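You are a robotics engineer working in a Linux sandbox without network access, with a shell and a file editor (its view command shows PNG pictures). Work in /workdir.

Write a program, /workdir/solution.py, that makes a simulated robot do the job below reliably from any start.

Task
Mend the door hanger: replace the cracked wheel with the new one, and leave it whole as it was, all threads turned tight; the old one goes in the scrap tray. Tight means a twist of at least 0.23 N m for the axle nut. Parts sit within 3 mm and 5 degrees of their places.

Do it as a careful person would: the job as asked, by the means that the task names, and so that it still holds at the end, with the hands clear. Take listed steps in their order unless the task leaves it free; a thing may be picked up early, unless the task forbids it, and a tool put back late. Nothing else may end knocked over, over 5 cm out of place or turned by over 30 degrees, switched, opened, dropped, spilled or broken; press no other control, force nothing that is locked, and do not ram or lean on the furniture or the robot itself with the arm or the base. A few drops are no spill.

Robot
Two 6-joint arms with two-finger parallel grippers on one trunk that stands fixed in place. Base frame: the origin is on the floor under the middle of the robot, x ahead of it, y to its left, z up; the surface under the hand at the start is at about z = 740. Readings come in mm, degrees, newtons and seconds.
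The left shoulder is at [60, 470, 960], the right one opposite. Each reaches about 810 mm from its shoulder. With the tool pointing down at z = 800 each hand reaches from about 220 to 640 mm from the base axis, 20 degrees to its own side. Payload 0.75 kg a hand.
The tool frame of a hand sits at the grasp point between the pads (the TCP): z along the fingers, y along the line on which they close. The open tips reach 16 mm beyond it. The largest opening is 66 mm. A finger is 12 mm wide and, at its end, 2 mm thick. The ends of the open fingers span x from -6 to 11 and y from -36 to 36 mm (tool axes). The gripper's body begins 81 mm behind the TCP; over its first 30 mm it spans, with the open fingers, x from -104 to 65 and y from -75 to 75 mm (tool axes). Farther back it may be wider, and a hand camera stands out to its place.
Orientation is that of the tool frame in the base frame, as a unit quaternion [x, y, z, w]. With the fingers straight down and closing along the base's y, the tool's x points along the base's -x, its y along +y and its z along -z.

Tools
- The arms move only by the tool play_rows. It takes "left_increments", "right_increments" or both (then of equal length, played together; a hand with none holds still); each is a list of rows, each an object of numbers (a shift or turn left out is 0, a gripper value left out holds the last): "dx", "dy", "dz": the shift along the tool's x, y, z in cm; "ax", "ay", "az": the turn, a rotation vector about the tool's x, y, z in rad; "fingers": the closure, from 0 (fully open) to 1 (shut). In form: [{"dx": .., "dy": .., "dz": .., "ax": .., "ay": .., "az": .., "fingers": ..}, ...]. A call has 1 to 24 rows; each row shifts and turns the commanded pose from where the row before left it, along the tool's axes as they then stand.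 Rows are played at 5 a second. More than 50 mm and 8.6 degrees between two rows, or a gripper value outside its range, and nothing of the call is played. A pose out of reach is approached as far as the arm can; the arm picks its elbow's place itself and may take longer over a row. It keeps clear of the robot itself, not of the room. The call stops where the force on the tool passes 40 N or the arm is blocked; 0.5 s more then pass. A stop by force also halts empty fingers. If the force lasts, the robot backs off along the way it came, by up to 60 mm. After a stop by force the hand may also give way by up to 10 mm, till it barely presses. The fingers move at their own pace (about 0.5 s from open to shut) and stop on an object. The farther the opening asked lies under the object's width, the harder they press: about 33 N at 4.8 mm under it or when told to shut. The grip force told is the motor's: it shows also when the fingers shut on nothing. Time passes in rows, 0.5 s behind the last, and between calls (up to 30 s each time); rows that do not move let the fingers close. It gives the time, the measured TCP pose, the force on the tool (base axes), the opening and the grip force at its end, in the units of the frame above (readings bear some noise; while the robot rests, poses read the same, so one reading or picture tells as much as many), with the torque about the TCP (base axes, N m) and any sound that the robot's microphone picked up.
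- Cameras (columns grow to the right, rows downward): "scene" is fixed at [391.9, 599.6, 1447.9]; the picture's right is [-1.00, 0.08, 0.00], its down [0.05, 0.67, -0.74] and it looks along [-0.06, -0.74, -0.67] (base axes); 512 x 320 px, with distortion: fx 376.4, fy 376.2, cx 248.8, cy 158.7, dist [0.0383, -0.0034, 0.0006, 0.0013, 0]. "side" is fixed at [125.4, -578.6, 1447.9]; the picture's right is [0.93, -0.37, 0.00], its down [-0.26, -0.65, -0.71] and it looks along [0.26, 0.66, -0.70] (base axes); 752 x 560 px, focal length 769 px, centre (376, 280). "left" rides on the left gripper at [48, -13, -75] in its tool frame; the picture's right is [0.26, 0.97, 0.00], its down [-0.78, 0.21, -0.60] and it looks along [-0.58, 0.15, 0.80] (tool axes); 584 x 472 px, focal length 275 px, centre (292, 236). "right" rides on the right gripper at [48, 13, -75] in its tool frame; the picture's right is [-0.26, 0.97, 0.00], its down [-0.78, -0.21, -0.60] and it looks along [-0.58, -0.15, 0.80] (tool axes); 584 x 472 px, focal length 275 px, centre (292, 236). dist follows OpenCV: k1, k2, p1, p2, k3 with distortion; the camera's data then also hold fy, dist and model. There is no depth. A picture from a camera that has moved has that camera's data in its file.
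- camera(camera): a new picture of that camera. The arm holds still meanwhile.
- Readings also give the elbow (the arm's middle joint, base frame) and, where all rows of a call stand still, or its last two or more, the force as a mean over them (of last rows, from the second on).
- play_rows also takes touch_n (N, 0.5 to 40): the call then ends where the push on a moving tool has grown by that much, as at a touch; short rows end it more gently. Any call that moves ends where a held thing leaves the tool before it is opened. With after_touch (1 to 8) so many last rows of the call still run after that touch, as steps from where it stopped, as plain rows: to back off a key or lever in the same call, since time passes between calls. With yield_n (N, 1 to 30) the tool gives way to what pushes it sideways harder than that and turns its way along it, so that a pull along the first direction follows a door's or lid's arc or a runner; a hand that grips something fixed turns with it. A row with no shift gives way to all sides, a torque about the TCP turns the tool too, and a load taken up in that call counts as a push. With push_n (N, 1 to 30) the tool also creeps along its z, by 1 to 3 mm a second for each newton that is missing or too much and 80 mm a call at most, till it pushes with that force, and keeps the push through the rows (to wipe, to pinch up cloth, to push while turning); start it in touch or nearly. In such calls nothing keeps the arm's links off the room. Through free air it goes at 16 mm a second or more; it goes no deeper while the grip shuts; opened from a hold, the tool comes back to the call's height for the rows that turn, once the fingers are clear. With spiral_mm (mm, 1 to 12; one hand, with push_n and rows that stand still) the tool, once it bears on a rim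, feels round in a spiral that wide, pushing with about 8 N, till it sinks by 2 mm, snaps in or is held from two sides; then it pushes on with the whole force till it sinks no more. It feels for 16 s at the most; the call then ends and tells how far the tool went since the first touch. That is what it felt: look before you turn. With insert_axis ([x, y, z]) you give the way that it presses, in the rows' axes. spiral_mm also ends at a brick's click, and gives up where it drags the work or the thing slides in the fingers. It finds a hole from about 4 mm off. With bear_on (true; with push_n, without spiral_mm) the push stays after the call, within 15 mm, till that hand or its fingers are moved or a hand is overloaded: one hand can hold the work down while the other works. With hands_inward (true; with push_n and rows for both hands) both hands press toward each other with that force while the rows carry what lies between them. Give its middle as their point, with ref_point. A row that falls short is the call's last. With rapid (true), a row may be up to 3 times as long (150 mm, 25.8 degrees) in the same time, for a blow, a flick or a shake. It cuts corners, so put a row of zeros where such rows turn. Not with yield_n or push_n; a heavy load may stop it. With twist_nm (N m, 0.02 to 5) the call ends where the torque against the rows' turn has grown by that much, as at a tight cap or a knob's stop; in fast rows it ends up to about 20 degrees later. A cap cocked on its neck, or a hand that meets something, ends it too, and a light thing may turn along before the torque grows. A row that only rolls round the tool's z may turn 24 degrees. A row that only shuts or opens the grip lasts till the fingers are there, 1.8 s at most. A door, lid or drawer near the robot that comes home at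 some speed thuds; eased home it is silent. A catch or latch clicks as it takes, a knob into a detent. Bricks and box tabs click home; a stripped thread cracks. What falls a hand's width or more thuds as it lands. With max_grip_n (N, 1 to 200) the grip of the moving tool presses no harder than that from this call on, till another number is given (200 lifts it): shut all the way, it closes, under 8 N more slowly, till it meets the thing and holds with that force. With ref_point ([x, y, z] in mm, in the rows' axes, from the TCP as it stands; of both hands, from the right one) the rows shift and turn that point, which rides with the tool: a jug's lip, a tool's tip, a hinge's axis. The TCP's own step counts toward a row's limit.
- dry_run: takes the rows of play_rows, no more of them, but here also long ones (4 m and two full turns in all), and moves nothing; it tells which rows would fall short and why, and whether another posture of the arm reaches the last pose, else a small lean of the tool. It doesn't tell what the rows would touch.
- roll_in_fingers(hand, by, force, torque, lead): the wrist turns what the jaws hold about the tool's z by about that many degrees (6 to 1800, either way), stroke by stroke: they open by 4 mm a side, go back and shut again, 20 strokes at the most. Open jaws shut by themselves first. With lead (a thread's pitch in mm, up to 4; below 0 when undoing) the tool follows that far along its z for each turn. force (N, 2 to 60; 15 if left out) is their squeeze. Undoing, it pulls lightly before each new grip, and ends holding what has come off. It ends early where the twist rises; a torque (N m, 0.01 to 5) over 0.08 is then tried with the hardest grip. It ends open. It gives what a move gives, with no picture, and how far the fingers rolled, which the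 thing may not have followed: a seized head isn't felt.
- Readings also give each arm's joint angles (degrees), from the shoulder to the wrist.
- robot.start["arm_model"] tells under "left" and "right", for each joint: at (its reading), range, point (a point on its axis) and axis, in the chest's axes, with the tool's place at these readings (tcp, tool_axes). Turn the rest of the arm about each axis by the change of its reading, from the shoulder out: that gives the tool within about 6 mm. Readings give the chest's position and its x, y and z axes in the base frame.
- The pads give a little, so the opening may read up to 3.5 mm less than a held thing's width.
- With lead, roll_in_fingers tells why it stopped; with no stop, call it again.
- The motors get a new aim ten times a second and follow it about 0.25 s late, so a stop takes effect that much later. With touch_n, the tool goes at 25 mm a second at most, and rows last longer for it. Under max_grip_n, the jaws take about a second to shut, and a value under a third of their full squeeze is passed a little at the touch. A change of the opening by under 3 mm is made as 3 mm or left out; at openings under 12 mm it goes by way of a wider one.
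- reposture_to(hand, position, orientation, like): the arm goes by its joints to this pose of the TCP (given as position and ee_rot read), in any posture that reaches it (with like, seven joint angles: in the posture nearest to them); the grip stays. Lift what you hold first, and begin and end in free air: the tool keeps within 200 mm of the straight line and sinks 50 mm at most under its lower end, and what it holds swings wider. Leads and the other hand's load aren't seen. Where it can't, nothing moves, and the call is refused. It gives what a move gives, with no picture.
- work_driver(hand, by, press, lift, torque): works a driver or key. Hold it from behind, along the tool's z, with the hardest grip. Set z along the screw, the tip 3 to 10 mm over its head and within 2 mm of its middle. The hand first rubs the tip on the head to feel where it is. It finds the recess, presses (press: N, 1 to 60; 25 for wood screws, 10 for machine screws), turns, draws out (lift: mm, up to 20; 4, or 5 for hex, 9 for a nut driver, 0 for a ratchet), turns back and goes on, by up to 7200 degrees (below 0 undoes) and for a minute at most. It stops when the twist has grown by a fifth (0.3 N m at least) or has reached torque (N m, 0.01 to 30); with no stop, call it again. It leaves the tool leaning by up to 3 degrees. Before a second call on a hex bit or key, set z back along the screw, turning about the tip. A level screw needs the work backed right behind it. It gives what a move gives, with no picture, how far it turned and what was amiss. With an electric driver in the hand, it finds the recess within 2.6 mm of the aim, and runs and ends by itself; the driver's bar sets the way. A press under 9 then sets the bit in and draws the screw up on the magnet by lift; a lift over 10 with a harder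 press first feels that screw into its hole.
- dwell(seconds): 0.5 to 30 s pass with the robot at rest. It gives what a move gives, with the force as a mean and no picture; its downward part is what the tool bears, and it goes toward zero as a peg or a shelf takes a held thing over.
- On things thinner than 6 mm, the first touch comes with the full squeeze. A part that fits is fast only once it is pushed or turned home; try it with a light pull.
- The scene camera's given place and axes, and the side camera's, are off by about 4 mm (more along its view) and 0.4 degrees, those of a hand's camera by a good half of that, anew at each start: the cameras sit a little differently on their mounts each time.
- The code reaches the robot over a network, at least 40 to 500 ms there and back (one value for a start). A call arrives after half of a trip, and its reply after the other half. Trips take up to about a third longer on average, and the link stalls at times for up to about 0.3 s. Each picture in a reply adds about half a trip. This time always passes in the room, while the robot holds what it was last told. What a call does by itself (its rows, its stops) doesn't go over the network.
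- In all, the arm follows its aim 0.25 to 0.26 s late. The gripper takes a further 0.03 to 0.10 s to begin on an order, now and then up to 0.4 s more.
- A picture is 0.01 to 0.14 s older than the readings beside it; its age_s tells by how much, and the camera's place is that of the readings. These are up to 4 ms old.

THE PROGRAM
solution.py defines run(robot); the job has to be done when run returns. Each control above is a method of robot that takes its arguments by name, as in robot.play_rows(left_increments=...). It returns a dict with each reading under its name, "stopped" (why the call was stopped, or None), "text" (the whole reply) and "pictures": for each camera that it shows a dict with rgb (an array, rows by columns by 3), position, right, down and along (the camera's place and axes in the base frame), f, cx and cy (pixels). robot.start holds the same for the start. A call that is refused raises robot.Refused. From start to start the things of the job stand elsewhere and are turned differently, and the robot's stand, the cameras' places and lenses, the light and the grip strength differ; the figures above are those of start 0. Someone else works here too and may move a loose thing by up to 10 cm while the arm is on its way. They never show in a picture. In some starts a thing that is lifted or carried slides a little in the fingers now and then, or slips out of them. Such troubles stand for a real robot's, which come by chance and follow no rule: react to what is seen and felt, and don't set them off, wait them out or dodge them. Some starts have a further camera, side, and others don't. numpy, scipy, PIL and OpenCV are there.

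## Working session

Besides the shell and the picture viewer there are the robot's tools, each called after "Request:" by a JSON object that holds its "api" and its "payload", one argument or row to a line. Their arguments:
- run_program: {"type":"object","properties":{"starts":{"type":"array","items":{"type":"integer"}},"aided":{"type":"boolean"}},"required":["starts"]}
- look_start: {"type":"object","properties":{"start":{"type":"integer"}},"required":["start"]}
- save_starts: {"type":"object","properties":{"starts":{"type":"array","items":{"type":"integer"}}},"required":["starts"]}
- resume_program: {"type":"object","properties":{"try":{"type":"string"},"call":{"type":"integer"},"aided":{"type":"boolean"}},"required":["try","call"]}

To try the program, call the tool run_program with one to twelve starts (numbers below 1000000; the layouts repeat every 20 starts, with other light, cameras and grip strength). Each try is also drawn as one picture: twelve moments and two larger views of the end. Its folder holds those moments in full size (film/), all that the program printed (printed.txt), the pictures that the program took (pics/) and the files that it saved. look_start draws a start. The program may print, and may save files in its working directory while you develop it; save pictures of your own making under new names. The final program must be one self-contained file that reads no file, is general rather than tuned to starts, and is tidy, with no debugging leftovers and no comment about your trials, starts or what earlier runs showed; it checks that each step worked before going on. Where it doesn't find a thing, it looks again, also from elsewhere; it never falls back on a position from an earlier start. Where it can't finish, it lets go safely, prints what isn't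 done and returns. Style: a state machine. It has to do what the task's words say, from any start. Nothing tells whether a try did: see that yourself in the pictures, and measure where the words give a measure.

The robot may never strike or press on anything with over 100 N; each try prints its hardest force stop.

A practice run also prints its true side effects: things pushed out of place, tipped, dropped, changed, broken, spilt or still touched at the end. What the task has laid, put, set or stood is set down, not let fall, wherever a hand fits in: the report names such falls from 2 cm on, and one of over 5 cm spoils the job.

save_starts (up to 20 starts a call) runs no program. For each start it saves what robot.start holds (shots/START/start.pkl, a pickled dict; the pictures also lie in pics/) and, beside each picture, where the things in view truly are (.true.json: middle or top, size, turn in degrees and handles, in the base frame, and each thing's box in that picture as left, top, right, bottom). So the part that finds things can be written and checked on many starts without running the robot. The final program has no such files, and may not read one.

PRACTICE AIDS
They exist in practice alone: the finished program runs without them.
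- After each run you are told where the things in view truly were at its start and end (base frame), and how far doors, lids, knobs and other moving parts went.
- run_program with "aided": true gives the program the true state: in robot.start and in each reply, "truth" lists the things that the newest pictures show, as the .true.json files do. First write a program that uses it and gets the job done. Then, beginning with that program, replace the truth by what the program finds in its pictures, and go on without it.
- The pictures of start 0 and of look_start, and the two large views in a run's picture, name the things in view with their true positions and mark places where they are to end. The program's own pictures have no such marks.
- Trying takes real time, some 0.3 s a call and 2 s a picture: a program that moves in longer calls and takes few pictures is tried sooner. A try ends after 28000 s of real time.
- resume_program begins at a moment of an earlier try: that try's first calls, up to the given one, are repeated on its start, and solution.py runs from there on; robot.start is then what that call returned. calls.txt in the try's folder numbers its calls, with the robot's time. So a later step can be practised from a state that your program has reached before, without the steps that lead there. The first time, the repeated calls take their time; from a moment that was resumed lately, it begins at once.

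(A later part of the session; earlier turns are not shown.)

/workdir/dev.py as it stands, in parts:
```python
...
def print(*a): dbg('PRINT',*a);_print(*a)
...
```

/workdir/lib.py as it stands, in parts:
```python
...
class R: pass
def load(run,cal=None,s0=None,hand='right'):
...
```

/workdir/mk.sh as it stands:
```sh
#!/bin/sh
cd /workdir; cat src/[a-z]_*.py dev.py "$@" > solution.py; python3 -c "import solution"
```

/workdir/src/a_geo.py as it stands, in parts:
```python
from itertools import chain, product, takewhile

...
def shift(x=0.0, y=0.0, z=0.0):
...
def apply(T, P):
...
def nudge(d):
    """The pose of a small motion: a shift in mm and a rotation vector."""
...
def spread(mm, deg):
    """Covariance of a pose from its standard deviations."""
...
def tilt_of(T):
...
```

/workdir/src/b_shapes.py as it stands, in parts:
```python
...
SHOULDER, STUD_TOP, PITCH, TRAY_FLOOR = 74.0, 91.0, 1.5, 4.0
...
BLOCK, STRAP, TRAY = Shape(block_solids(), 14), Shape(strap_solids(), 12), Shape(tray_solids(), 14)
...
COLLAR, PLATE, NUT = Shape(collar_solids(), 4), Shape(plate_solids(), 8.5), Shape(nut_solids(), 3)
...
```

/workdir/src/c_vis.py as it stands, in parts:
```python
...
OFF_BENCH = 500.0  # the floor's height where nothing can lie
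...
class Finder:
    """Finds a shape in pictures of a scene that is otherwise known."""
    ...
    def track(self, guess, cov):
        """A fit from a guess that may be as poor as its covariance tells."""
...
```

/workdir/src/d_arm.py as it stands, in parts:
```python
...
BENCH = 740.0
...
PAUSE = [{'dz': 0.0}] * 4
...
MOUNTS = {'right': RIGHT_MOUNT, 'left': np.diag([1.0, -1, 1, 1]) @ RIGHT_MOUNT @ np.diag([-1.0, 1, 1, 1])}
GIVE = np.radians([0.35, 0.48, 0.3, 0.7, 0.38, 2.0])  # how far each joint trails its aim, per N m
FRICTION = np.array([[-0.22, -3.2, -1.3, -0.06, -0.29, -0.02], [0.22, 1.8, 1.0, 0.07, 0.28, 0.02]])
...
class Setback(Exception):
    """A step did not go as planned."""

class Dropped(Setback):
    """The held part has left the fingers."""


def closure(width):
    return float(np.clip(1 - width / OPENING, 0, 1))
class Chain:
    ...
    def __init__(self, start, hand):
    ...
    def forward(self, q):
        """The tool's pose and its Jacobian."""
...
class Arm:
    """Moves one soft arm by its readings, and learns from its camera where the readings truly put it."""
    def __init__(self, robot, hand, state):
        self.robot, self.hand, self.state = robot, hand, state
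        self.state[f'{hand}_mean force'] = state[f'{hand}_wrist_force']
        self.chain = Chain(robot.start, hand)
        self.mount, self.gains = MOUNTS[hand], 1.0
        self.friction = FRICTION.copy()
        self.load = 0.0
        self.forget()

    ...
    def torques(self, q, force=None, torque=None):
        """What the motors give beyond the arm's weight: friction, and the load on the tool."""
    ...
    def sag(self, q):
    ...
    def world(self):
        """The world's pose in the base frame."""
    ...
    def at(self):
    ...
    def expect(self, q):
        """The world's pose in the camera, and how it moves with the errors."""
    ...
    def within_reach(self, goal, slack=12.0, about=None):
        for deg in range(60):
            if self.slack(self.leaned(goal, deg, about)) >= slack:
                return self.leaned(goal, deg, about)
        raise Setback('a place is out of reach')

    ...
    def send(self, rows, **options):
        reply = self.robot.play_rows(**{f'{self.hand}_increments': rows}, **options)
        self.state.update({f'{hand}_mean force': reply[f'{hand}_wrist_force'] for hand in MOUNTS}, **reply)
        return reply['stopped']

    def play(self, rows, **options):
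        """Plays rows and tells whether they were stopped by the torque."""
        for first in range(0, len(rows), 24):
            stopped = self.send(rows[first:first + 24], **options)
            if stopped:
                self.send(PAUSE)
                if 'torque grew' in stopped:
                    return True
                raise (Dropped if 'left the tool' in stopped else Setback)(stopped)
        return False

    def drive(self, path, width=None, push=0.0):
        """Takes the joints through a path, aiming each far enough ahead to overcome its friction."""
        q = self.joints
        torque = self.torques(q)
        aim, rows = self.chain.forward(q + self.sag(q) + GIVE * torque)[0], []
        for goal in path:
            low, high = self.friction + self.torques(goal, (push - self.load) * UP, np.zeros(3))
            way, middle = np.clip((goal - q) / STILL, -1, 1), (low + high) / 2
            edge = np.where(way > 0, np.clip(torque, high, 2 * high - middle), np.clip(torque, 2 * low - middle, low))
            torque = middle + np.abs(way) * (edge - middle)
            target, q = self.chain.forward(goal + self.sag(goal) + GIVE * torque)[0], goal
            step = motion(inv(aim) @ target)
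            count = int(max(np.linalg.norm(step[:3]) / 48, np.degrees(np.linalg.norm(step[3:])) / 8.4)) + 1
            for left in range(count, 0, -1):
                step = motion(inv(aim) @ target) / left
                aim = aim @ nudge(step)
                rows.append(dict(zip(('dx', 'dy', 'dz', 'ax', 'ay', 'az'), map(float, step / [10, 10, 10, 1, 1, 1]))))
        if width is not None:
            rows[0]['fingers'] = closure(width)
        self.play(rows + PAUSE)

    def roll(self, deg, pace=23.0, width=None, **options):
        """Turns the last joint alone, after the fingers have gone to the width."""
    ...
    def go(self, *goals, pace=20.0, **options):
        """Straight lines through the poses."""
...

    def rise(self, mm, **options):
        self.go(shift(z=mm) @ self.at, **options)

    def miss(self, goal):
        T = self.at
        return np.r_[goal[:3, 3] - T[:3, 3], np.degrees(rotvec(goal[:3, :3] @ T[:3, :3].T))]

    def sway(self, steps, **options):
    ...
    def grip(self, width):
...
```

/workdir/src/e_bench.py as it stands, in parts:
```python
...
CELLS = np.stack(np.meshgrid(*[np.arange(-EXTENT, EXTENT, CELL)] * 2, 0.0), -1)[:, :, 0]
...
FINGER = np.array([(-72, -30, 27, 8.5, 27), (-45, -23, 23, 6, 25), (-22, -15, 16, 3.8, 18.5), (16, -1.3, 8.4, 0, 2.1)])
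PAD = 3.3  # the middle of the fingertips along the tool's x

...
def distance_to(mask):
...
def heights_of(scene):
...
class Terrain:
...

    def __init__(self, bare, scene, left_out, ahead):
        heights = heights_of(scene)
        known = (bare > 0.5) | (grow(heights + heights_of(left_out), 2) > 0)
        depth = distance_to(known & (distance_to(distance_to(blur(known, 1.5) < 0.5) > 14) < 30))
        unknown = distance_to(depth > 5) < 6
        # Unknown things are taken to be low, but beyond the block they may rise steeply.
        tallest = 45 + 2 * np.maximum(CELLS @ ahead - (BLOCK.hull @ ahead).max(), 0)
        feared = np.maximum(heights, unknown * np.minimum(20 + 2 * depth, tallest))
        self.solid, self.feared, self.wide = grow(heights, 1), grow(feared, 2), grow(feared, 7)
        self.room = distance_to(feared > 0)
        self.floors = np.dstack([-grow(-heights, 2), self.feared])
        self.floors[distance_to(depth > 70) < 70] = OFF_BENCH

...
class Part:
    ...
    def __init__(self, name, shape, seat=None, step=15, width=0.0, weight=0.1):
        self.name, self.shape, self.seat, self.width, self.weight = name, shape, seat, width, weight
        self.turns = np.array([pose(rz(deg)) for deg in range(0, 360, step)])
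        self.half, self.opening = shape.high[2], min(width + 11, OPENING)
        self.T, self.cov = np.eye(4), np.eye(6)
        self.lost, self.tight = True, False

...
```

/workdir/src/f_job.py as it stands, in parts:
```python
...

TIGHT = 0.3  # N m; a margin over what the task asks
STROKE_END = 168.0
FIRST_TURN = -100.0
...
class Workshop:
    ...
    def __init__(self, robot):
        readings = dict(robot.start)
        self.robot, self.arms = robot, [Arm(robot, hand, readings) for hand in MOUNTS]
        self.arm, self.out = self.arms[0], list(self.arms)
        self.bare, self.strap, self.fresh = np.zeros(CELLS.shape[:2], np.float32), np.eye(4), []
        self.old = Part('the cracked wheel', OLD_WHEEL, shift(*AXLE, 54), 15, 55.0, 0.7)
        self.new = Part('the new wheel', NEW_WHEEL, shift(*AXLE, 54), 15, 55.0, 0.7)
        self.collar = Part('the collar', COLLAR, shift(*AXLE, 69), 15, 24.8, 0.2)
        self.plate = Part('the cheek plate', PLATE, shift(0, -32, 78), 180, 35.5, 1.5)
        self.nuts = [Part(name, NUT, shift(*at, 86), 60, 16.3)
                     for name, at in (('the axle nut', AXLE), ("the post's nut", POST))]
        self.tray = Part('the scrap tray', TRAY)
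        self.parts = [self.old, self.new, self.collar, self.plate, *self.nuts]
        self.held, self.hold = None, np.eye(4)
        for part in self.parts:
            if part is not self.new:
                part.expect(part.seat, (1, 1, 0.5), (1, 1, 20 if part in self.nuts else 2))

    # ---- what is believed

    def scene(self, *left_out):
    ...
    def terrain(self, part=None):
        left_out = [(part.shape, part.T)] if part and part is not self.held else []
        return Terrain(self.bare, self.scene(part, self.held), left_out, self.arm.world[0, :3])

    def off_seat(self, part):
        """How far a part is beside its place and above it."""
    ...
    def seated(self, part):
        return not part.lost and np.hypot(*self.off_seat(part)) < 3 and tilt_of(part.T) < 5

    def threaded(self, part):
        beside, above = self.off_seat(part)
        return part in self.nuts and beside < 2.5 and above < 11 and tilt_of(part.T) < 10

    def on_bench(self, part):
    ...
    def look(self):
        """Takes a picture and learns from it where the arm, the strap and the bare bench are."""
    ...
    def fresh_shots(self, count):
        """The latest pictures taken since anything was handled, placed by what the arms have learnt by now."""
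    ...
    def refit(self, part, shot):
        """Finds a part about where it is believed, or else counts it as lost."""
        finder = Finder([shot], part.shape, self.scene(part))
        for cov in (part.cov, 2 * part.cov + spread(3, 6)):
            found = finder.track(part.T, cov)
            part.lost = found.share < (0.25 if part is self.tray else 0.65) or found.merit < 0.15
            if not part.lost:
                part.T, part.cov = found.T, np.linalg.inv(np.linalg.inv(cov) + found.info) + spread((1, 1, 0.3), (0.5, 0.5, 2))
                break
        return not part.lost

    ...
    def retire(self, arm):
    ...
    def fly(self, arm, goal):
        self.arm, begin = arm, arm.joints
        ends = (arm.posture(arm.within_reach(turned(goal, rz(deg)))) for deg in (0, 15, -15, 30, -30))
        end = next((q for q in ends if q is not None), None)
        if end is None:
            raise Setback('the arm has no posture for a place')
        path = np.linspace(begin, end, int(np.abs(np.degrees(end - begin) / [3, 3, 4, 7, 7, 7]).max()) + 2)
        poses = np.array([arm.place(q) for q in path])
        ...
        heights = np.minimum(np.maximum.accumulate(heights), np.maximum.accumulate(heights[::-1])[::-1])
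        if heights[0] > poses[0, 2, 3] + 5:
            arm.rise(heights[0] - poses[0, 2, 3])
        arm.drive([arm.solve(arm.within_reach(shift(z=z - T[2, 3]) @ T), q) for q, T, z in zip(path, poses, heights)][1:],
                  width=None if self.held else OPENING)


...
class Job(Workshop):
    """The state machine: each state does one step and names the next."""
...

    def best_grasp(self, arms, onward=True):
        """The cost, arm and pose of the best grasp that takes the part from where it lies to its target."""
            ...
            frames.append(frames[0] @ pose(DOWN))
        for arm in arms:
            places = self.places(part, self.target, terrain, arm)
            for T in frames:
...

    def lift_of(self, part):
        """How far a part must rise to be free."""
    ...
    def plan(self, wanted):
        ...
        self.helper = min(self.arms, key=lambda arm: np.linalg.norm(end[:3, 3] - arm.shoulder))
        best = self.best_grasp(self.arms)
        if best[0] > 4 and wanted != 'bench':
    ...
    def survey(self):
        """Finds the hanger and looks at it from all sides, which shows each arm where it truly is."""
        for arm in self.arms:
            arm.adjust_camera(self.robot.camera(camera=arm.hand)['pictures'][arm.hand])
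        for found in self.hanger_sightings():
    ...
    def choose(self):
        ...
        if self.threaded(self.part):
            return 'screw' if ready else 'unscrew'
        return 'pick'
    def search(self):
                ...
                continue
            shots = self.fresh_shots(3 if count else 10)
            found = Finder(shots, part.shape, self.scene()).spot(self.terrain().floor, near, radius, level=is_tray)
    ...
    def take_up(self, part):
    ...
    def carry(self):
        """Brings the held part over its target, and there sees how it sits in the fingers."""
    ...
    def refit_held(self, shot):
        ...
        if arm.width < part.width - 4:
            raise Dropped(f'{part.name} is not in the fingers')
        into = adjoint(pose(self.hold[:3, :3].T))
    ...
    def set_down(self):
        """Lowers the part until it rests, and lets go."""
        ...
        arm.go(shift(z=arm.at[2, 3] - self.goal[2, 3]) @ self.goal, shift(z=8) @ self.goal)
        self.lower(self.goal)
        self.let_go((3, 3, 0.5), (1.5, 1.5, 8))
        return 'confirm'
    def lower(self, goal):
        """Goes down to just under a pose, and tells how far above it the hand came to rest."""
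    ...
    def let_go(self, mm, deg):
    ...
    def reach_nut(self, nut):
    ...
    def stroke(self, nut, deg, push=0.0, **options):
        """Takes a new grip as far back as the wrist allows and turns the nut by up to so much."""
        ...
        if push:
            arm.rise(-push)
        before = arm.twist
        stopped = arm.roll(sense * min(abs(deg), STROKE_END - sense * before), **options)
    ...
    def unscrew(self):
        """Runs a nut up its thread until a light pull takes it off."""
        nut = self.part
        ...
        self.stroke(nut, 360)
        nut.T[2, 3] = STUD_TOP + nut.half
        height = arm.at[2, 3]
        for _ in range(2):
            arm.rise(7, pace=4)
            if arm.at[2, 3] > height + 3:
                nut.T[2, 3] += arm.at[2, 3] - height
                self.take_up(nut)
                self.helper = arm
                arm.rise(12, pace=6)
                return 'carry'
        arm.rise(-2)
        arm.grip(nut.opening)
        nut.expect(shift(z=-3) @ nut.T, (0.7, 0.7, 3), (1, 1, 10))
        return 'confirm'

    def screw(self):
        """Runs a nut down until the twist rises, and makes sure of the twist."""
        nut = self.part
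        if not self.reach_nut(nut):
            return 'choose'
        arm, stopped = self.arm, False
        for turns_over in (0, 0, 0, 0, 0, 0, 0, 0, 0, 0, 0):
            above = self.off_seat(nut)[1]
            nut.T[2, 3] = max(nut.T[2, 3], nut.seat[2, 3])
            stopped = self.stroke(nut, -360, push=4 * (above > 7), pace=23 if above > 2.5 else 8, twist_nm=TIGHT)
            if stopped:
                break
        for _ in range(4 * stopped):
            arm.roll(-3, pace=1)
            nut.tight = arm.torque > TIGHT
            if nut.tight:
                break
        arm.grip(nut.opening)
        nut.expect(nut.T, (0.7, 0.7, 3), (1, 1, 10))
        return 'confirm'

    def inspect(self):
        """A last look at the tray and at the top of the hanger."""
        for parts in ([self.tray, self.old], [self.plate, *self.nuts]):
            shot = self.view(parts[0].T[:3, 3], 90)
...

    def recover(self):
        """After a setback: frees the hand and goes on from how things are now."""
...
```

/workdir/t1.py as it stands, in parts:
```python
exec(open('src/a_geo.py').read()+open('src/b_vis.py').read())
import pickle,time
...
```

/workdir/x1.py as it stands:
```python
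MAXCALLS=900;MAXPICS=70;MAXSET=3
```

```bash
cd /workdir; cat > t16.py <<'E'
from lib import *
for run in sys.argv[1:]:
    L=pickle.load(open(f'runs/{run}/log.pkl','rb'))
    r=R();r.start=L[0][2];st=dict(r.start);arms={h:Arm(r,h,st) for h in MOUNTS}
    def aim(h,rep):
        a=arms[h];st.update({f'{x}_mean force':rep[f'{x}_wrist_force'] for x in MOUNTS},**rep)
        q=a.joints;t=a.torques(q);return a.chain.forward(q+a.sag(q)+GIVE*t)[0],t
    P=[(i,l) for i,l in enumerate(L) if l[0]=='play_rows']
    for k in range(1,len(P)-1):
        i,(n,kw,rep)=P[k];h=[x for x in kw if 'incr' in x][0].split('_')[0];rows=kw[h+'_increments']
        if len(rows)==5 and list(rows[0])==['fingers'] and h+'_increments' in P[k+1][1][1]:
            nx=P[k+1][1][1][h+'_increments']
            if 'dx' not in nx[0]: continue
            A0,t0=aim(h,P[k-1][1][2]);A1,t1=aim(h,rep);A2,t2=aim(h,P[k+1][1][2])
            M=np.eye(4)
            for x in nx: M=M@nudge(np.array([x.get(c,0) for c in('dx','dy','dz','ax','ay','az')])*[10,10,10,1,1,1])
            print(i,'close' if rows[0]['fingers']==1 else 'open ','before',(A2-A0@M)[:3,3].round(0),'after',(A2-A1@M)[:3,3].round(0),t0[1:3],t1[1:3],t2[1:3])
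E
python3 t16.py 023_start1 023_start7
```

```text
108 open  before [1. 0. 4.] after [ 0. -1. -6.] [ 2.89 -0.94] [ 0.59 -0.66] [-3.41 -0.16]
156 open  before [3. 1. 2.] after [ 1. -0. -7.] [ 2.58 -0.92] [ 0.   -0.13] [-2.97 -1.49]
166 close before [2. 1. 5.] after [ 4.  2. 16.] [2.07 1.2 ] [3.72 2.64] [-5.1  -2.33]
172 open  before [2. 1. 2.] after [ 1.  0. -7.] [ 2.74 -1.04] [ 0.09 -0.37] [-2.93 -1.48]
181 close before [ 1. -0.  0.] after [1. 0. 4.] [1.96 0.99] [2.87 0.09] [-3.58 -1.44]
187 open  before [1. 1. 2.] after [ 1. -0. -5.] [ 2.44 -1.15] [ 0.28 -0.16] [-3.27 -1.35]
199 close before [-1.  0.  4.] after [-0. -0.  7.] [1.23 0.73] [1.45 1.34] [-4.27 -2.27]
207 open  before [-2.  0. -3.] after [-1.  1. -2.] [ 0.26 -0.  ] [0.42 0.5 ] [-1.88 -1.34]
220 close before [1. 0. 0.] after [2. 2. 3.] [ 1.29 -1.3 ] [ 2.11 -0.71] [-3.13 -1.43]
229 open  before [ 3.  2. 11.] after [ -0.  -3. -12.] [4.19 2.31] [0.29 0.06] [-3.36 -1.55]
238 close before [2. 1. 1.] after [2. 1. 3.] [1.77 1.08] [2.33 0.03] [-3.42 -1.13]
253 open  before [1. 1. 7.] after [ -1.  -2. -14.] [3.34 2.14] [-0.26  0.27] [-3.62 -1.58]
264 close before [ 1. -0.  2.] after [4. 2. 8.] [-2.95 -1.41] [-1.15 -0.12] [-3.99 -1.95]
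275 open  before [2. 2. 6.] after [  0.  -1. -10.] [3.33 0.91] [0.06 0.57] [-2.96 -1.53]
285 close before [-0.  1.  2.] after [2. 1. 5.] [-0.63 -0.36] [0.1  0.12] [-3.54 -1.22]
294 open  before [1. 2. 2.] after [ 2.  2. -2.] [ 0.85 -0.7 ] [-0.29  0.49] [-3.52 -1.13]
311 close before [ -4.  -5. -18.] after [ -3.  -3. -10.] [-0.05  0.49] [0.64 1.41] [4.11 3.04]
315 close before [ -5.  -5. -19.] after [ -5.  -4. -16.] [1.38 0.08] [1.85 0.82] [5.19 3.02]
355 open  before [1. 2. 8.] after [0. 1. 1.] [1.6  0.11] [ 0.29 -0.54] [-2.51 -1.32]
367 close before [1. 0. 2.] after [2. 2. 6.] [-0.87 -0.08] [-0.07  0.76] [-3.25 -1.32]
381 open  before [-0. -1. -7.] after [-1. -0. -0.] [-1.19 -2.51] [ 0.55 -1.46] [-3.43 -1.61]
392 close before [ -4.  -6. -16.] after [ -4.  -4. -11.] [0.09 1.05] [0.9  1.66] [4.5  3.74]
397 close before [ -6.  -5. -15.] after [ -6.  -4. -15.] [ 0.6  -1.28] [ 0.14 -0.05] [5.29 3.18]
426 open  before [1. 3. 6.] after [1. 1. 1.] [0.65 1.19] [-0.13  0.26] [-3.45 -1.62]
76 open  before [2. 1. 2.] after [ 2.  1. -6.] [ 2.5 -1.2] [ 0.39 -0.67] [-3.06 -1.73]
130 open  before [2. 1. 6.] after [ -0.  -3. -10.] [ 3.99 -0.45] [0.05 0.14] [-3.29 -1.55]
140 close before [1. 1. 5.] after [1. 1. 7.] [-0.52 -0.47] [ 0.02 -0.3 ] [-4.56 -2.27]
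147 open  before [4. 4. 6.] after [ 2.  0. -6.] [ 4.64 -0.8 ] [-0.08  0.42] [-2.52 -1.63]
158 close before [1. 1. 2.] after [ 4.  4. 16.] [1.89 1.27] [4.29 3.24] [-3.69 -1.79]
164 open  before [4. 3. 4.] after [ 1.  3. -7.] [ 3.88 -1.  ] [ 0.05 -0.57] [-2.62 -1.59]
174 close before [1. 1. 1.] after [2. 2. 6.] [1.81 0.4 ] [2.72 0.9 ] [-4.19 -2.14]
180 open  before [2. 4. 9.] after [ -1.  -3. -11.] [4.08 1.17] [ 0.09 -0.26] [-3.41 -1.62]
194 close before [ 1. -1.  1.] after [ 2. -3.  6.] [-1.19  1.2 ] [-0.33  2.14] [-4.35 -2.28]
201 open  before [ 3. -2.  6.] after [  1.   1. -10.] [ 4.52 -0.75] [-0.06  0.29] [-3.1  -1.39]
211 close before [2. 0. 0.] after [5. 1. 5.] [1.54 0.38] [2.6  1.06] [-3.24 -1.75]
230 open  before [ 6.  6. 16.] after [ -0.  -1. -12.] [5.46 2.34] [ 0.19 -0.79] [-3.45 -1.77]
239 close before [1. 0. 1.] after [1. 0. 1.] [ 2.02 -1.39] [ 2.08 -1.34] [-2.79 -0.4 ]
248 open  before [3. 1. 7.] after [ -2.  -1. -12.] [3.52 2.32] [ 0.18 -0.52] [-3.39 -1.76]
260 close before [0. 1. 1.] after [1. 2. 1.] [-0.14 -0.7 ] [-0.09 -0.08] [-3.39 -1.71]
274 open  before [2. 0. 2.] after [-1. -1. -8.] [2.32 0.86] [0.07 0.29] [-3.25 -1.63]
283 close before [ 1.  0. -0.] after [ 1. -0. -1.] [ 1.91 -1.54] [ 1.59 -0.87] [-3.17 -1.05]
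299 open  before [ -2.  -1. -10.] after [ 0. -0. -1.] [-2.09 -3.95] [-0.57 -1.95] [-3.4  -1.23]
309 close before [-1. -0. -2.] after [-0.  0.  2.] [-3.23 -1.82] [-2.61 -0.98] [2.52 0.4 ]
316 close before [ -7.  -6. -18.] after [ -6.  -5. -15.] [ 0.08 -1.42] [ 0.54 -0.6 ] [5.09 3.89]
358 open  before [ 6.  4. 16.] after [2. 1. 2.] [2.47 2.36] [ 0.32 -0.03] [-3.5  -1.58]
375 open  before [1. 2. 1.] after [ 0.  1. -0.] [0.07 0.93] [ 0.12 -0.13] [-3.22 -1.72]
385 close before [1. 1. 1.] after [1. 2. 2.] [-0.09 -1.34] [ 0.03 -0.76] [-3.55 -1.31]
397 open  before [0. 0. 0.] after [1. 0. 1.] [-0.39 -0.01] [-0.49  0.56] [-3.26 -1.79]
413 close before [ -8.  -5. -17.] after [-4. -2. -7.] [1.63 0.68] [3.34 2.52] [5.53 3.77]
419 close before [ -7.  -5. -17.] after [ -6.  -4. -11.] [1.69 1.22] [2.67 1.91] [5.88 3.68]
451 open  before [-3. -0. -4.] after [ 0. -0. -1.] [-0.09 -1.87] [-0.    0.01] [-3.   -1.62]
```

```bash
cd /workdir; cp -r src old/src_023; python3 - <<'E'
import re
def sub(f,a,b):
    s=open(f).read();assert s.count(a)==1,(f,a,s.count(a));open(f,'w').write(s.replace(a,b))
A,D,E_,F='src/a_geo.py','src/d_arm.py','src/e_bench.py','src/f_job.py'
sub(A,'import chain, product','import product')
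sub(D,'''

class Dropped(Setback):
    """The held part has left the fingers."""
''','')
sub(D,"raise (Dropped if 'left the tool' in stopped else Setback)(stopped)","raise Setback(stopped)")
sub(D,"        return reply['stopped']\n","        return reply['stopped'] or 'would meet' in reply['text'] and \"the robot's own body is in the way\"\n")
sub(D,'''        self.friction = FRICTION.copy()
''','')
sub(D,'self.friction + self','FRICTION + self')
sub(D,'''    def rise(self, mm, **options):
        self.go(shift(z=mm) @ self.at, **options)
''','''    def rise(self, mm, **options):
        """Goes straight up by about so much, or a little more."""
        goal = shift(z=mm) @ self.at
        for _ in range(3):
            if self.miss(goal)[2] > 4:
                self.go(goal, **options)
''')
sub(E_,'''    def __init__(self, bare, scene, left_out, ahead):
        heights = heights_of(scene)
''','''    def __init__(self, bare, scene, left_out, world):
        heights, ahead = heights_of(scene), apply(world, CELLS)[..., 0]
''')
sub(E_,'''        tallest = 45 + 2 * np.maximum(CELLS @ ahead - (BLOCK.hull @ ahead).max(), 0)
''','''        tallest = 45 + 2 * np.maximum(ahead - apply(world, BLOCK.hull)[:, 0].max(), 0)
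        heights[ahead < STAND_FRONT] = STAND_TOP - BENCH
''')
sub(E_,"self.floors[distance_to(depth > 70) < 70] = OFF_BENCH","self.floors[(distance_to(depth > 70) < 70) | (ahead < STAND_FRONT)] = OFF_BENCH")
sub(E_,"PAD = 3.3  #","STAND_FRONT, STAND_TOP = 205.0, 845.0  # the robot's own stand, in the base frame\nPAD = 3.3  #")
sub(E_,"self.lost, self.tight = True, False","self.lost, self.tight, self.setbacks = True, False, 0")
sub(F,"left_out, self.arm.world[0, :3])","left_out, self.arm.world)")
sub(F,"TIGHT = 0.3  # N m; a margin over what the task asks\n","TIGHT = 0.23  # N m\n")
sub(F,'''        return not part.lost and np.hypot(*self.off_seat(part)) < 3 and tilt_of(part.T) < 5
''','''        beside, above = self.off_seat(part)
        return not part.lost and beside < 3 and above < (4.5 if part.tight else 3) and tilt_of(part.T) < 5
''')
sub(F,'''            part.lost = found.share < (0.25 if part is self.tray else 0.65) or found.merit < 0.15
''','''            part.lost = found.merit < 0.05 or found.share + min(found.merit, 0.3) < (0.5 if part is self.tray else 0.88)
''')
sub(F,'''        if heights[0] > poses[0, 2, 3] + 5:
            arm.rise(heights[0] - poses[0, 2, 3])
''','''        arm.rise(heights[0] - poses[0, 2, 3])
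''')
sub(F,"def best_grasp(self, arms, onward=True):","def best_grasp(self):")
sub(F,"        for arm in arms:\n            places =","        for arm in self.arms:\n            places =")
s=open(F).read().replace("self.best_grasp(self.arms)","self.best_grasp()").replace("raise Dropped(","raise Setback(");open(F,'w').write(s)
sub(F,"        self.lower(self.goal)\n        self.let_go((3","        if self.lower(self.goal) > 8:\n            raise Setback(f'something is in the way under {self.held.name}')\n        self.let_go((3")
sub(F,"            arm.rise(-push)\n","            arm.go(shift(z=-push) @ arm.at)\n")
sub(F,"shots = self.fresh_shots(3 if count else 10)","shots = self.fresh_shots(3 if count else 14)")
s=open(F).read()
i=s.index("        nut.T[2, 3] = STUD_TOP + nut.half\n");j=s.index("    def inspect(self):")
s=s[:i]+'''        nut.T[2, 3] = STUD_TOP + nut.half
        self.goal, self.helper = arm.at, arm
        self.take_up(nut)
        arm.rise(9, pace=4)
        found = Finder([self.look()], PLATE, self.scene(self.plate)).track(self.plate.T, spread((1, 1, 6), (3, 3, 1)))
        if found.share < 0.65 or found.T[2, 3] < self.plate.T[2, 3] + 4:
            arm.rise(self.goal[2, 3] + 20 - arm.at[2, 3], pace=6)
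            return 'carry'
        self.lower(self.goal)
        self.let_go((0.7, 0.7, 3), (1, 1, 10))
        return 'confirm'

    def screw(self):
        """Runs a nut down until the twist rises, and then turns it tight."""
        nut = self.part
        if not self.reach_nut(nut):
            return 'choose'
        arm, idle = self.arm, [0.0]
        for _ in range(int(self.off_seat(nut)[1] / PITCH) + 5):
            above = self.off_seat(nut)[1]
            nut.T[2, 3] = max(nut.T[2, 3], nut.seat[2, 3])
            if self.stroke(nut, -360, push=4 * (above > 7), pace=23 if above > 2.5 else 8, twist_nm=TIGHT):
                nut.tight = self.tighten(np.median(idle))
                break
            idle.append(arm.torque)
        arm.grip(nut.opening)
        nut.expect(nut.T, (0.7, 0.7, 3), (1, 1, 10))
        return 'confirm'

    def tighten(self, idle):
        """Turns on in small steps, for a good margin over the twist that is asked; tells whether that is passed."""
        most = 0.0
        for _ in range(4):
            if most < 1.4 * TIGHT:
                self.arm.roll(-3, pace=1)
                most = max(most, self.arm.torque - idle)
        return bool(most > 1.1 * TIGHT)

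'''+s[j:]
s=s.replace('"""Runs a nut up its thread until a light pull takes it off."""','"""Runs a nut up and off its thread, lifts it, and sees that the cheek plate stays behind."""')
i=s.index("    def recover(self):")
s=s[:i]+'''    def after_setback(self, state):
        """The state to go on with when one has failed."""
        self.setbacks += 1
        if self.part:
            self.part.setbacks += 3 if state == 'search' else 1
        hopeless = self.setbacks > (40 if self.surveyed else 3) or self.part and self.part.setbacks > 12
        ending = {'give_up': 'release', 'release': 'finish', 'finish': 'report'}
        return ending.get(state, 'give_up' if hopeless else 'recover')

    def note_drop(self):
        arm, part = self.arm, self.held
        if part:
            part.T = arm.at @ self.hold
            if arm.width < part.width - 4:
                part.lost, self.held, arm.load, self.fresh = True, None, 0.0, []

    def recover(self):
        """Frees the hand and goes on from how things are now."""
        self.note_drop()
        arm, part = self.arm, self.held
        if part:
            arm.rise(self.lift_of(part) + 4, pace=8)
            if part.setbacks % 3 == 0:
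                self.target = 'bench'
            return 'carry'
        if arm.width > 3:
            arm.grip(arm.width + 10)
        return 'choose' if self.surveyed else 'survey'

    def give_up(self):
        """Puts what is still held on a free place of the bench."""
        self.note_drop()
        if self.held:
            self.target = 'bench'
            self.carry()
            self.set_down()
        return 'release'

    def release(self):
        """Opens the fingers, but only once what they hold rests on something."""
        self.note_drop()
        if self.held:
            with suppress(Setback):
                self.arm.go(shift(z=self.held.half - self.held.T[2, 3]) @ self.arm.at, pace=4, touch_n=12)
        self.held = None
        self.arm.grip(self.arm.width + 10)
        return 'finish'

    def finish(self):
        for arm in list(self.out):
            self.retire(arm)
        return 'report'

    def report(self):
        undone = self.undone()
        print('Not done: ' + '; '.join(undone) if undone else 'The hanger is mended.')


def run(robot):
    job, state = Job(robot), 'survey'
    while state:
        try:
            state = getattr(job, state)()
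        except (Setback, robot.Refused) as setback:
            print(f'Setback in {state}: {setback}')
            state = job.after_setback(state)
'''
open(F,'w').write(s)
sub(A,'from itertools','from contextlib import suppress\nfrom itertools')
sub(D,"def drive(self, path, width=None, push=0.0):","def drive(self, path, width=None, push=0.0, **options):")
sub(D,"self.play(rows + PAUSE)\n\n    def roll","self.play(rows + PAUSE, **options)\n\n    def roll")
sub(F,'''                part.expect(part.seat, (1, 1, 0.5), (1, 1, 20 if part in self.nuts else 2))
''','''                part.expect(part.seat, (1, 1, 0.5), (1, 1, 20 if part in self.nuts else 2))
                part.tight = part in self.nuts
''')
sub(F,"return 'screw' if ready else 'unscrew'","return 'screw' if ready and not self.part.tight else 'unscrew'")
E
echo 'MAXCALLS=1500;MAXPICS=150;MAXSET=10' > x1.py; ./mk.sh x1.py
```

```text
(no output)
```

Request:
{"api": "run_program", "payload": {
  "starts": [0,3,4,5,13,15],
  "aided": true
}}

```text
start 0: the program ran to its end; ended at 1050 s after 287 calls; force stops 0; side effects: none; picture: runs/025_start0/film.png
truly, at the start (base frame, mm): new wheel middle [397.0, -204.0, 751.0], turned 19.0 degrees; cheek plate middle [470.0, -177.0, 818.0], turned -90.0 degrees; axle nut middle [470.0, -145.0, 826.0], turned -90.0 degrees; axle nut middle [470.0, -209.0, 826.0], turned -90.0 degrees; cracked wheel middle [470.0, -145.0, 794.0], turned -90.0 degrees; scrap top [355.0, 138.0, 744.0], turned -96.0 degrees; scrap tray middle [355.0, 138.0, 754.0], turned -96.0 degrees; star knob middle [340.0, 249.0, 754.0], turned 0.0 degrees; thumb nut middle [267.0, 242.0, 749.0], turned 0.0 degrees; brass liner middle [420.0, 259.0, 762.0],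 turned 0.0 degrees; drill bushing middle [480.0, 259.0, 763.0], turned 0.0 degrees; hanger strap middle [470.0, -93.0, 801.0], turned -90.0 degrees; brass liner middle [420.0, 321.0, 762.0], turned 0.0 degrees; star knob middle [340.0, 329.0, 754.0], turned 0.0 degrees; thick washer middle [270.0, 305.0, 744.0], turned 0.0 degrees; stop pin middle [540.0, 259.0, 772.0], turned 0.0 degrees
truly, at the end (base frame, mm): new wheel middle [397.0, -204.0, 751.0], turned 19.0 degrees; brass collar middle [470.0, -145.0, 809.0], turned -90.0 degrees; cheek plate middle [470.0, -177.0, 818.0], turned -90.0 degrees; axle nut middle [470.0, -145.0, 826.0], turned -90.0 degrees; axle nut middle [470.0, -209.0, 826.0], turned -90.0 degrees; cracked wheel middle [470.0, -145.0, 794.0], turned -90.0 degrees; scrap top [355.0, 138.0, 744.0], turned -96.0 degrees; star knob middle [340.0, 249.0, 754.0], turned 0.0 degrees; nylon liner middle [348.0, -470.0, 748.0], turned -115.0 degrees; thumb nut middle [267.0, 242.0, 749.0], turned 0.0 degrees; brass liner middle [420.0, 259.0, 762.0], turned 0.0 degrees; drill bushing middle [480.0, 321.0, 763.0], turned 0.0 degrees; nylon liner middle [360.0, -545.0, 748.0], turned -75.0 degrees; combination spanner middle [283.0, -180.0, 757.0], turned -88.0 degrees; rubber buffer middle [290.0, -570.0, 749.0], turned 0.0 degrees; bolt guide middle [480.0, -460.0, 751.0], turned -84.0 degrees
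Setback in search: the scrap tray is not to be seen
Setback in search: the scrap tray is not to be seen
Setback in search: the scrap tray is not to be seen
Setback in search: the scrap tray is not to be seen
Setback in search: the scrap tray is not to be seen
Not done: the cracked wheel is not in the scrap tray; the new wheel is not in its place
calls 288 pics 111 real 780 wait 516 undone 2

start 3: the program ran to its end; ended at 1315 s after 506 calls; force stops 0; side effects: none; picture: runs/025_start3/film.png
truly, at the start (base frame, mm): new wheel middle [416.0, -343.0, 751.0], turned -125.0 degrees; cheek plate middle [520.0, -127.0, 818.0], turned -90.0 degrees; axle nut middle [520.0, -95.0, 826.0], turned -90.0 degrees; axle nut middle [520.0, -159.0, 826.0], turned -90.0 degrees; cracked wheel middle [520.0, -95.0, 794.0], turned -90.0 degrees; scrap top [334.0, 152.0, 744.0], turned -71.0 degrees; combination spanner middle [417.0, -112.0, 757.0], turned -64.0 degrees; spanner rest middle [416.0, -113.0, 747.0], turned -64.0 degrees; scrap tray middle [334.0, 152.0, 754.0], turned -71.0 degrees; hanger strap middle [520.0, -43.0, 801.0], turned -90.0 degrees; thumb nut middle [317.0, 292.0, 749.0], turned 0.0 degrees; star knob middle [390.0, 299.0, 754.0], turned 0.0 degrees; thick washer middle [320.0, 355.0, 744.0], turned 0.0 degrees; brass liner middle [470.0, 309.0, 762.0], turned 0.0 degrees; nylon liner middle [398.0, -420.0, 748.0], turned -115.0 degrees; star knob middle [390.0, 379.0, 754.0], turned 0.0 degrees
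truly, at the end (base frame, mm): new wheel middle [519.0, -95.0, 794.0], turned 83.0 degrees; cheek plate middle [519.0, -127.0, 818.0], turned -91.0 degrees; axle nut middle [519.0, -95.0, 826.0], turned -165.0 degrees; axle nut middle [518.0, -159.0, 826.0], turned 14.0 degrees; cracked wheel middle [335.0, 152.0, 755.0], turned -27.0 degrees; scrap top [334.0, 151.0, 744.0], turned -71.0 degrees; star knob middle [390.0, 379.0, 754.0], turned 0.0 degrees; thick washer middle [320.0, 355.0, 744.0], turned 0.0 degrees; thick washer middle [320.0, 415.0, 744.0], turned 0.0 degrees; thumb nut middle [317.0, 292.0, 749.0], turned 0.0 degrees; star knob middle [390.0, 299.0, 754.0], turned 0.0 degrees; nylon liner middle [398.0, -420.0, 748.0], turned -115.0 degrees; keeper bar middle [355.0, 495.0, 751.0], turned -78.0 degrees; brass liner middle [470.0, 371.0, 762.0], turned 0.0 degrees; rubber buffer middle [340.0, -520.0, 749.0], turned 0.0 degrees; brass liner middle [470.0, 309.0, 762.0], turned 0.0 degrees
The hanger is mended.
calls 507 pics 59 real 984 wait 907 undone 0

start 4: the program ran to its end; ended at 1213 s after 541 calls; force stops 0; side effects: none; picture: runs/025_start4/film.png
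truly, at the start (base frame, mm): new wheel middle [575.0, 32.0, 751.0], turned 74.0 degrees; brass collar middle [470.0, -45.0, 809.0], turned -90.0 degrees; cheek plate middle [470.0, -77.0, 818.0], turned -90.0 degrees; axle nut middle [470.0, -45.0, 826.0], turned -90.0 degrees; axle nut middle [470.0, -109.0, 826.0], turned -90.0 degrees; cracked wheel middle [470.0, -45.0, 794.0], turned -90.0 degrees; scrap top [354.0, 218.0, 744.0], turned -66.0 degrees; combination spanner middle [341.0, -79.0, 757.0], turned -80.0 degrees; spanner rest middle [341.0, -79.0, 747.0], turned -80.0 degrees; hanger strap middle [470.0, 7.0, 801.0], turned -90.0 degrees; scrap tray middle [354.0, 218.0, 754.0], turned -66.0 degrees; star knob middle [340.0, 349.0, 754.0], turned 0.0 degrees; thumb nut middle [267.0, 342.0, 749.0], turned 0.0 degrees; brass liner middle [420.0, 359.0, 762.0], turned 0.0 degrees; drill bushing middle [480.0, 359.0, 763.0], turned 0.0 degrees; nylon liner middle [348.0, -370.0, 748.0], turned -115.0 degrees
truly, at the end (base frame, mm): new wheel middle [471.0, -44.0, 794.0], turned 66.0 degrees; brass collar middle [471.0, -44.0, 809.0], turned -63.0 degrees; cheek plate middle [472.0, -76.0, 818.0], turned -90.0 degrees; axle nut middle [471.0, -45.0, 826.0], turned -165.0 degrees; axle nut middle [472.0, -109.0, 826.0], turned 133.0 degrees; cracked wheel middle [356.0, 219.0, 755.0], turned -163.0 degrees; scrap top [356.0, 217.0, 744.0], turned -65.0 degrees; star knob middle [340.0, 349.0, 754.0], turned 0.0 degrees; star knob middle [340.0, 429.0, 754.0], turned 0.0 degrees; thumb nut middle [267.0, 342.0, 749.0], turned 0.0 degrees; thick washer middle [270.0, 405.0, 744.0], turned 0.0 degrees; nylon liner middle [348.0, -370.0, 748.0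], turned -115.0 degrees; brass liner middle [420.0, 359.0, 762.0], turned 0.0 degrees; brass liner middle [420.0, 421.0, 762.0], turned 0.0 degrees; rubber buffer middle [290.0, -470.0, 749.0], turned 0.0 degrees; thick washer middle [270.0, 465.0, 744.0], turned 0.0 degrees
Setback in pick: the fingers do not get down to the cracked wheel
The hanger is mended.
calls 542 pics 71 real 927 wait 829 undone 0

start 5: the program ran to its end; ended at 1132 s after 510 calls; force stops 0; side effects: none; picture: runs/025_start5/film.png
truly, at the start (base frame, mm): new wheel middle [560.0, -69.0, 751.0], turned -178.0 degrees; cheek plate middle [470.0, -77.0, 818.0], turned -90.0 degrees; axle nut middle [470.0, -45.0, 826.0], turned -90.0 degrees; axle nut middle [470.0, -109.0, 826.0], turned -90.0 degrees; cracked wheel middle [470.0, -45.0, 794.0], turned -90.0 degrees; scrap top [356.0, 138.0, 744.0], turned -114.0 degrees; combination spanner middle [314.0, -70.0, 757.0], turned -90.0 degrees; spanner rest middle [314.0, -70.0, 747.0], turned -90.0 degrees; scrap tray middle [356.0, 138.0, 754.0], turned -114.0 degrees; hanger strap middle [470.0, 7.0, 801.0], turned -90.0 degrees; star knob middle [340.0, 349.0, 754.0], turned 0.0 degrees; thumb nut middle [267.0, 342.0, 749.0], turned 0.0 degrees; brass liner middle [420.0, 359.0, 762.0], turned 0.0 degrees; nylon liner middle [348.0, -370.0, 748.0], turned -115.0 degrees; drill bushing middle [480.0, 359.0, 763.0], turned 0.0 degrees; bolt guide middle [480.0, -360.0, 751.0], turned -84.0 degrees
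truly, at the end (base frame, mm): new wheel middle [469.0, -45.0, 794.0], turned 175.0 degrees; cheek plate middle [468.0, -78.0, 818.0], turned -90.0 degrees; axle nut middle [469.0, -45.0, 826.0], turned -106.0 degrees; axle nut middle [468.0, -109.0, 826.0], turned -166.0 degrees; cracked wheel middle [357.0, 135.0, 755.0], turned -85.0 degrees; scrap top [356.0, 138.0, 744.0], turned -114.0 degrees; star knob middle [340.0, 349.0, 754.0], turned 0.0 degrees; star knob middle [340.0, 429.0, 754.0], turned 0.0 degrees; thumb nut middle [267.0, 342.0, 749.0], turned 0.0 degrees; thick washer middle [270.0, 405.0, 744.0], turned 0.0 degrees; nylon liner middle [348.0, -370.0, 748.0], turned -115.0 degrees; brass liner middle [420.0, 359.0, 762.0], turned 0.0 degrees; rubber buffer middle [290.0, -470.0, 749.0], turned 0.0 degrees; brass liner middle [420.0, 421.0, 762.0], turned 0.0 degrees; thick washer middle [270.0, 465.0, 744.0], turned 0.0 degrees; nylon liner middle [360.0, -445.0, 748.0], turned -75.0 degrees
Setback in screw: the fingers do not get down to the axle nut
The hanger is mended.
calls 511 pics 62 real 844 wait 773 undone 0

start 13: the program ran to its end; ended at 987 s after 439 calls; force stops 0; side effects: none; picture: runs/025_start13/film.png
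truly, at the start (base frame, mm): new wheel middle [442.0, -184.0, 751.0], turned -95.0 degrees; brass collar middle [470.0, 55.0, 809.0], turned -90.0 degrees; cheek plate middle [470.0, 23.0, 818.0], turned -90.0 degrees; axle nut middle [470.0, 55.0, 826.0], turned -90.0 degrees; axle nut middle [470.0, -9.0, 826.0], turned -90.0 degrees; cracked wheel middle [470.0, 55.0, 794.0], turned -90.0 degrees; scrap top [344.0, 332.0, 744.0], turned -91.0 degrees; combination spanner middle [315.0, 49.0, 757.0], turned -104.0 degrees; spanner rest middle [315.0, 49.0, 747.0], turned -104.0 degrees; hanger strap middle [470.0, 107.0, 801.0], turned -90.0 degrees; scrap tray middle [344.0, 332.0, 754.0], turned -91.0 degrees; star knob middle [340.0, 449.0, 754.0], turned 0.0 degrees; brass liner middle [420.0, 459.0, 762.0], turned 0.0 degrees; thumb nut middle [267.0, 442.0, 749.0], turned 0.0 degrees; nylon liner middle [348.0, -270.0, 748.0], turned -115.0 degrees; drill bushing middle [480.0, 459.0, 763.0], turned 0.0 degrees
truly, at the end (base frame, mm): new wheel middle [469.0, 55.0, 794.0], turned -93.0 degrees; brass collar middle [469.0, 55.0, 809.0], turned -65.0 degrees; cheek plate middle [469.0, 22.0, 818.0], turned -90.0 degrees; axle nut middle [326.0, -46.0, 744.0], turned -83.0 degrees; axle nut middle [386.0, -26.0, 744.0], turned -149.0 degrees; cracked wheel middle [346.0, 331.0, 755.0], turned -75.0 degrees; scrap top [343.0, 329.0, 744.0], turned -91.0 degrees; combination spanner middle [314.0, 48.0, 757.0], turned -105.0 degrees; spanner rest middle [315.0, 48.0, 747.0], turned -104.0 degrees; hanger strap middle [470.0, 107.0, 801.0], turned -90.0 degrees; scrap tray middle [343.0, 329.0, 754.0], turned -91.0 degrees; star knob middle [340.0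, 449.0, 754.0], turned 0.0 degrees; thumb nut middle [267.0, 442.0, 749.0], turned 0.0 degrees; brass liner middle [420.0, 459.0, 762.0], turned 0.0 degrees; star knob middle [340.0, 529.0, 754.0], turned 0.0 degrees; thick washer middle [270.0, 505.0, 744.0], turned 0.0 degrees
Setback in unscrew: the fingers do not get down to the post's nut
Setback in pick: there is no way to grip the axle nut
Setback in pick: there is no way to grip the axle nut
Setback in pick: there is no way to grip the axle nut
Setback in pick: there is no way to grip the axle nut
Setback in pick: there is no way to grip the axle nut
Setback in pick: there is no way to grip the axle nut
Setback in pick: there is no way to grip the axle nut
Setback in pick: there is no way to grip the axle nut
Setback in pick: there is no way to grip the axle nut
Setback in pick: there is no way to grip the axle nut
^^^^
KeyboardInterrupt: calls

calls 440 pics 74 real 723 wait 609 undone 4

start 15: the program ran to its end; ended at 1362 s after 587 calls; force stops 1, the hardest at 40 N; side effects: none; picture: runs/025_start15/film.png
truly, at the start (base frame, mm): new wheel middle [472.0, -284.0, 751.0], turned 120.0 degrees; cheek plate middle [520.0, -127.0, 818.0], turned -90.0 degrees; axle nut middle [520.0, -95.0, 826.0], turned -90.0 degrees; axle nut middle [520.0, -159.0, 826.0], turned -90.0 degrees; cracked wheel middle [520.0, -95.0, 794.0], turned -90.0 degrees; scrap top [364.0, 123.0, 744.0], turned -115.0 degrees; scrap tray middle [364.0, 123.0, 754.0], turned -115.0 degrees; hanger strap middle [520.0, -43.0, 801.0], turned -90.0 degrees; combination spanner middle [316.0, -76.0, 757.0], turned -82.0 degrees; spanner rest middle [316.0, -76.0, 747.0], turned -82.0 degrees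; nylon liner middle [398.0, -420.0, 748.0], turned -115.0 degrees; bolt guide middle [530.0, -410.0, 751.0], turned -84.0 degrees; thumb nut middle [317.0, 292.0, 749.0], turned 0.0 degrees; star knob middle [390.0, 299.0, 754.0], turned 0.0 degrees; brass liner middle [470.0, 309.0, 762.0], turned 0.0 degrees; nylon liner middle [410.0, -495.0, 748.0], turned -75.0 degrees
truly, at the end (base frame, mm): new wheel middle [519.0, -95.0, 794.0], turned 98.0 degrees; cheek plate middle [519.0, -127.0, 818.0], turned -91.0 degrees; axle nut middle [519.0, -95.0, 826.0], turned -174.0 degrees; axle nut middle [518.0, -159.0, 826.0], turned 137.0 degrees; cracked wheel middle [366.0, 128.0, 755.0], turned -91.0 degrees; scrap top [365.0, 126.0, 744.0], turned -114.0 degrees; star knob middle [390.0, 379.0, 754.0], turned 0.0 degrees; thick washer middle [320.0, 355.0, 744.0], turned 0.0 degrees; thick washer middle [320.0, 415.0, 744.0], turned 0.0 degrees; thumb nut middle [317.0, 292.0, 749.0], turned 0.0 degrees; star knob middle [390.0, 299.0, 754.0], turned 0.0 degrees; keeper bar middle [355.0, 495.0, 751.0], turned -78.0 degrees; nylon liner middle [398.0, -420.0, 748.0], turned -115.0 degrees; brass liner middle [470.0, 371.0, 762.0], turned 0.0 degrees; rubber buffer middle [340.0, -520.0, 749.0], turned 0.0 degrees; brass liner middle [470.0, 309.0, 762.0], turned 0.0 degrees
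Setback in screw: stopped in row 12 (right hand): the force on the tool passed its limit at 40 N (the readings are from after the stop); the commanded pose is now the measured one
Setback in screw: stopped in row 7 (right hand): the held thing left the tool; the commanded pose is now the measured one
Setback in screw: stopped in row 6 (right hand): the held thing left the tool; the commanded pose is now the measured one
Setback in screw: stopped in row 6 (right hand): the held thing left the tool; the commanded pose is now the measured one
Setback in screw: stopped in row 24 (right hand): the held thing left the tool; the commanded pose is now the measured one
The hanger is mended.
calls 588 pics 65 real 975 wait 903 undone 0
```

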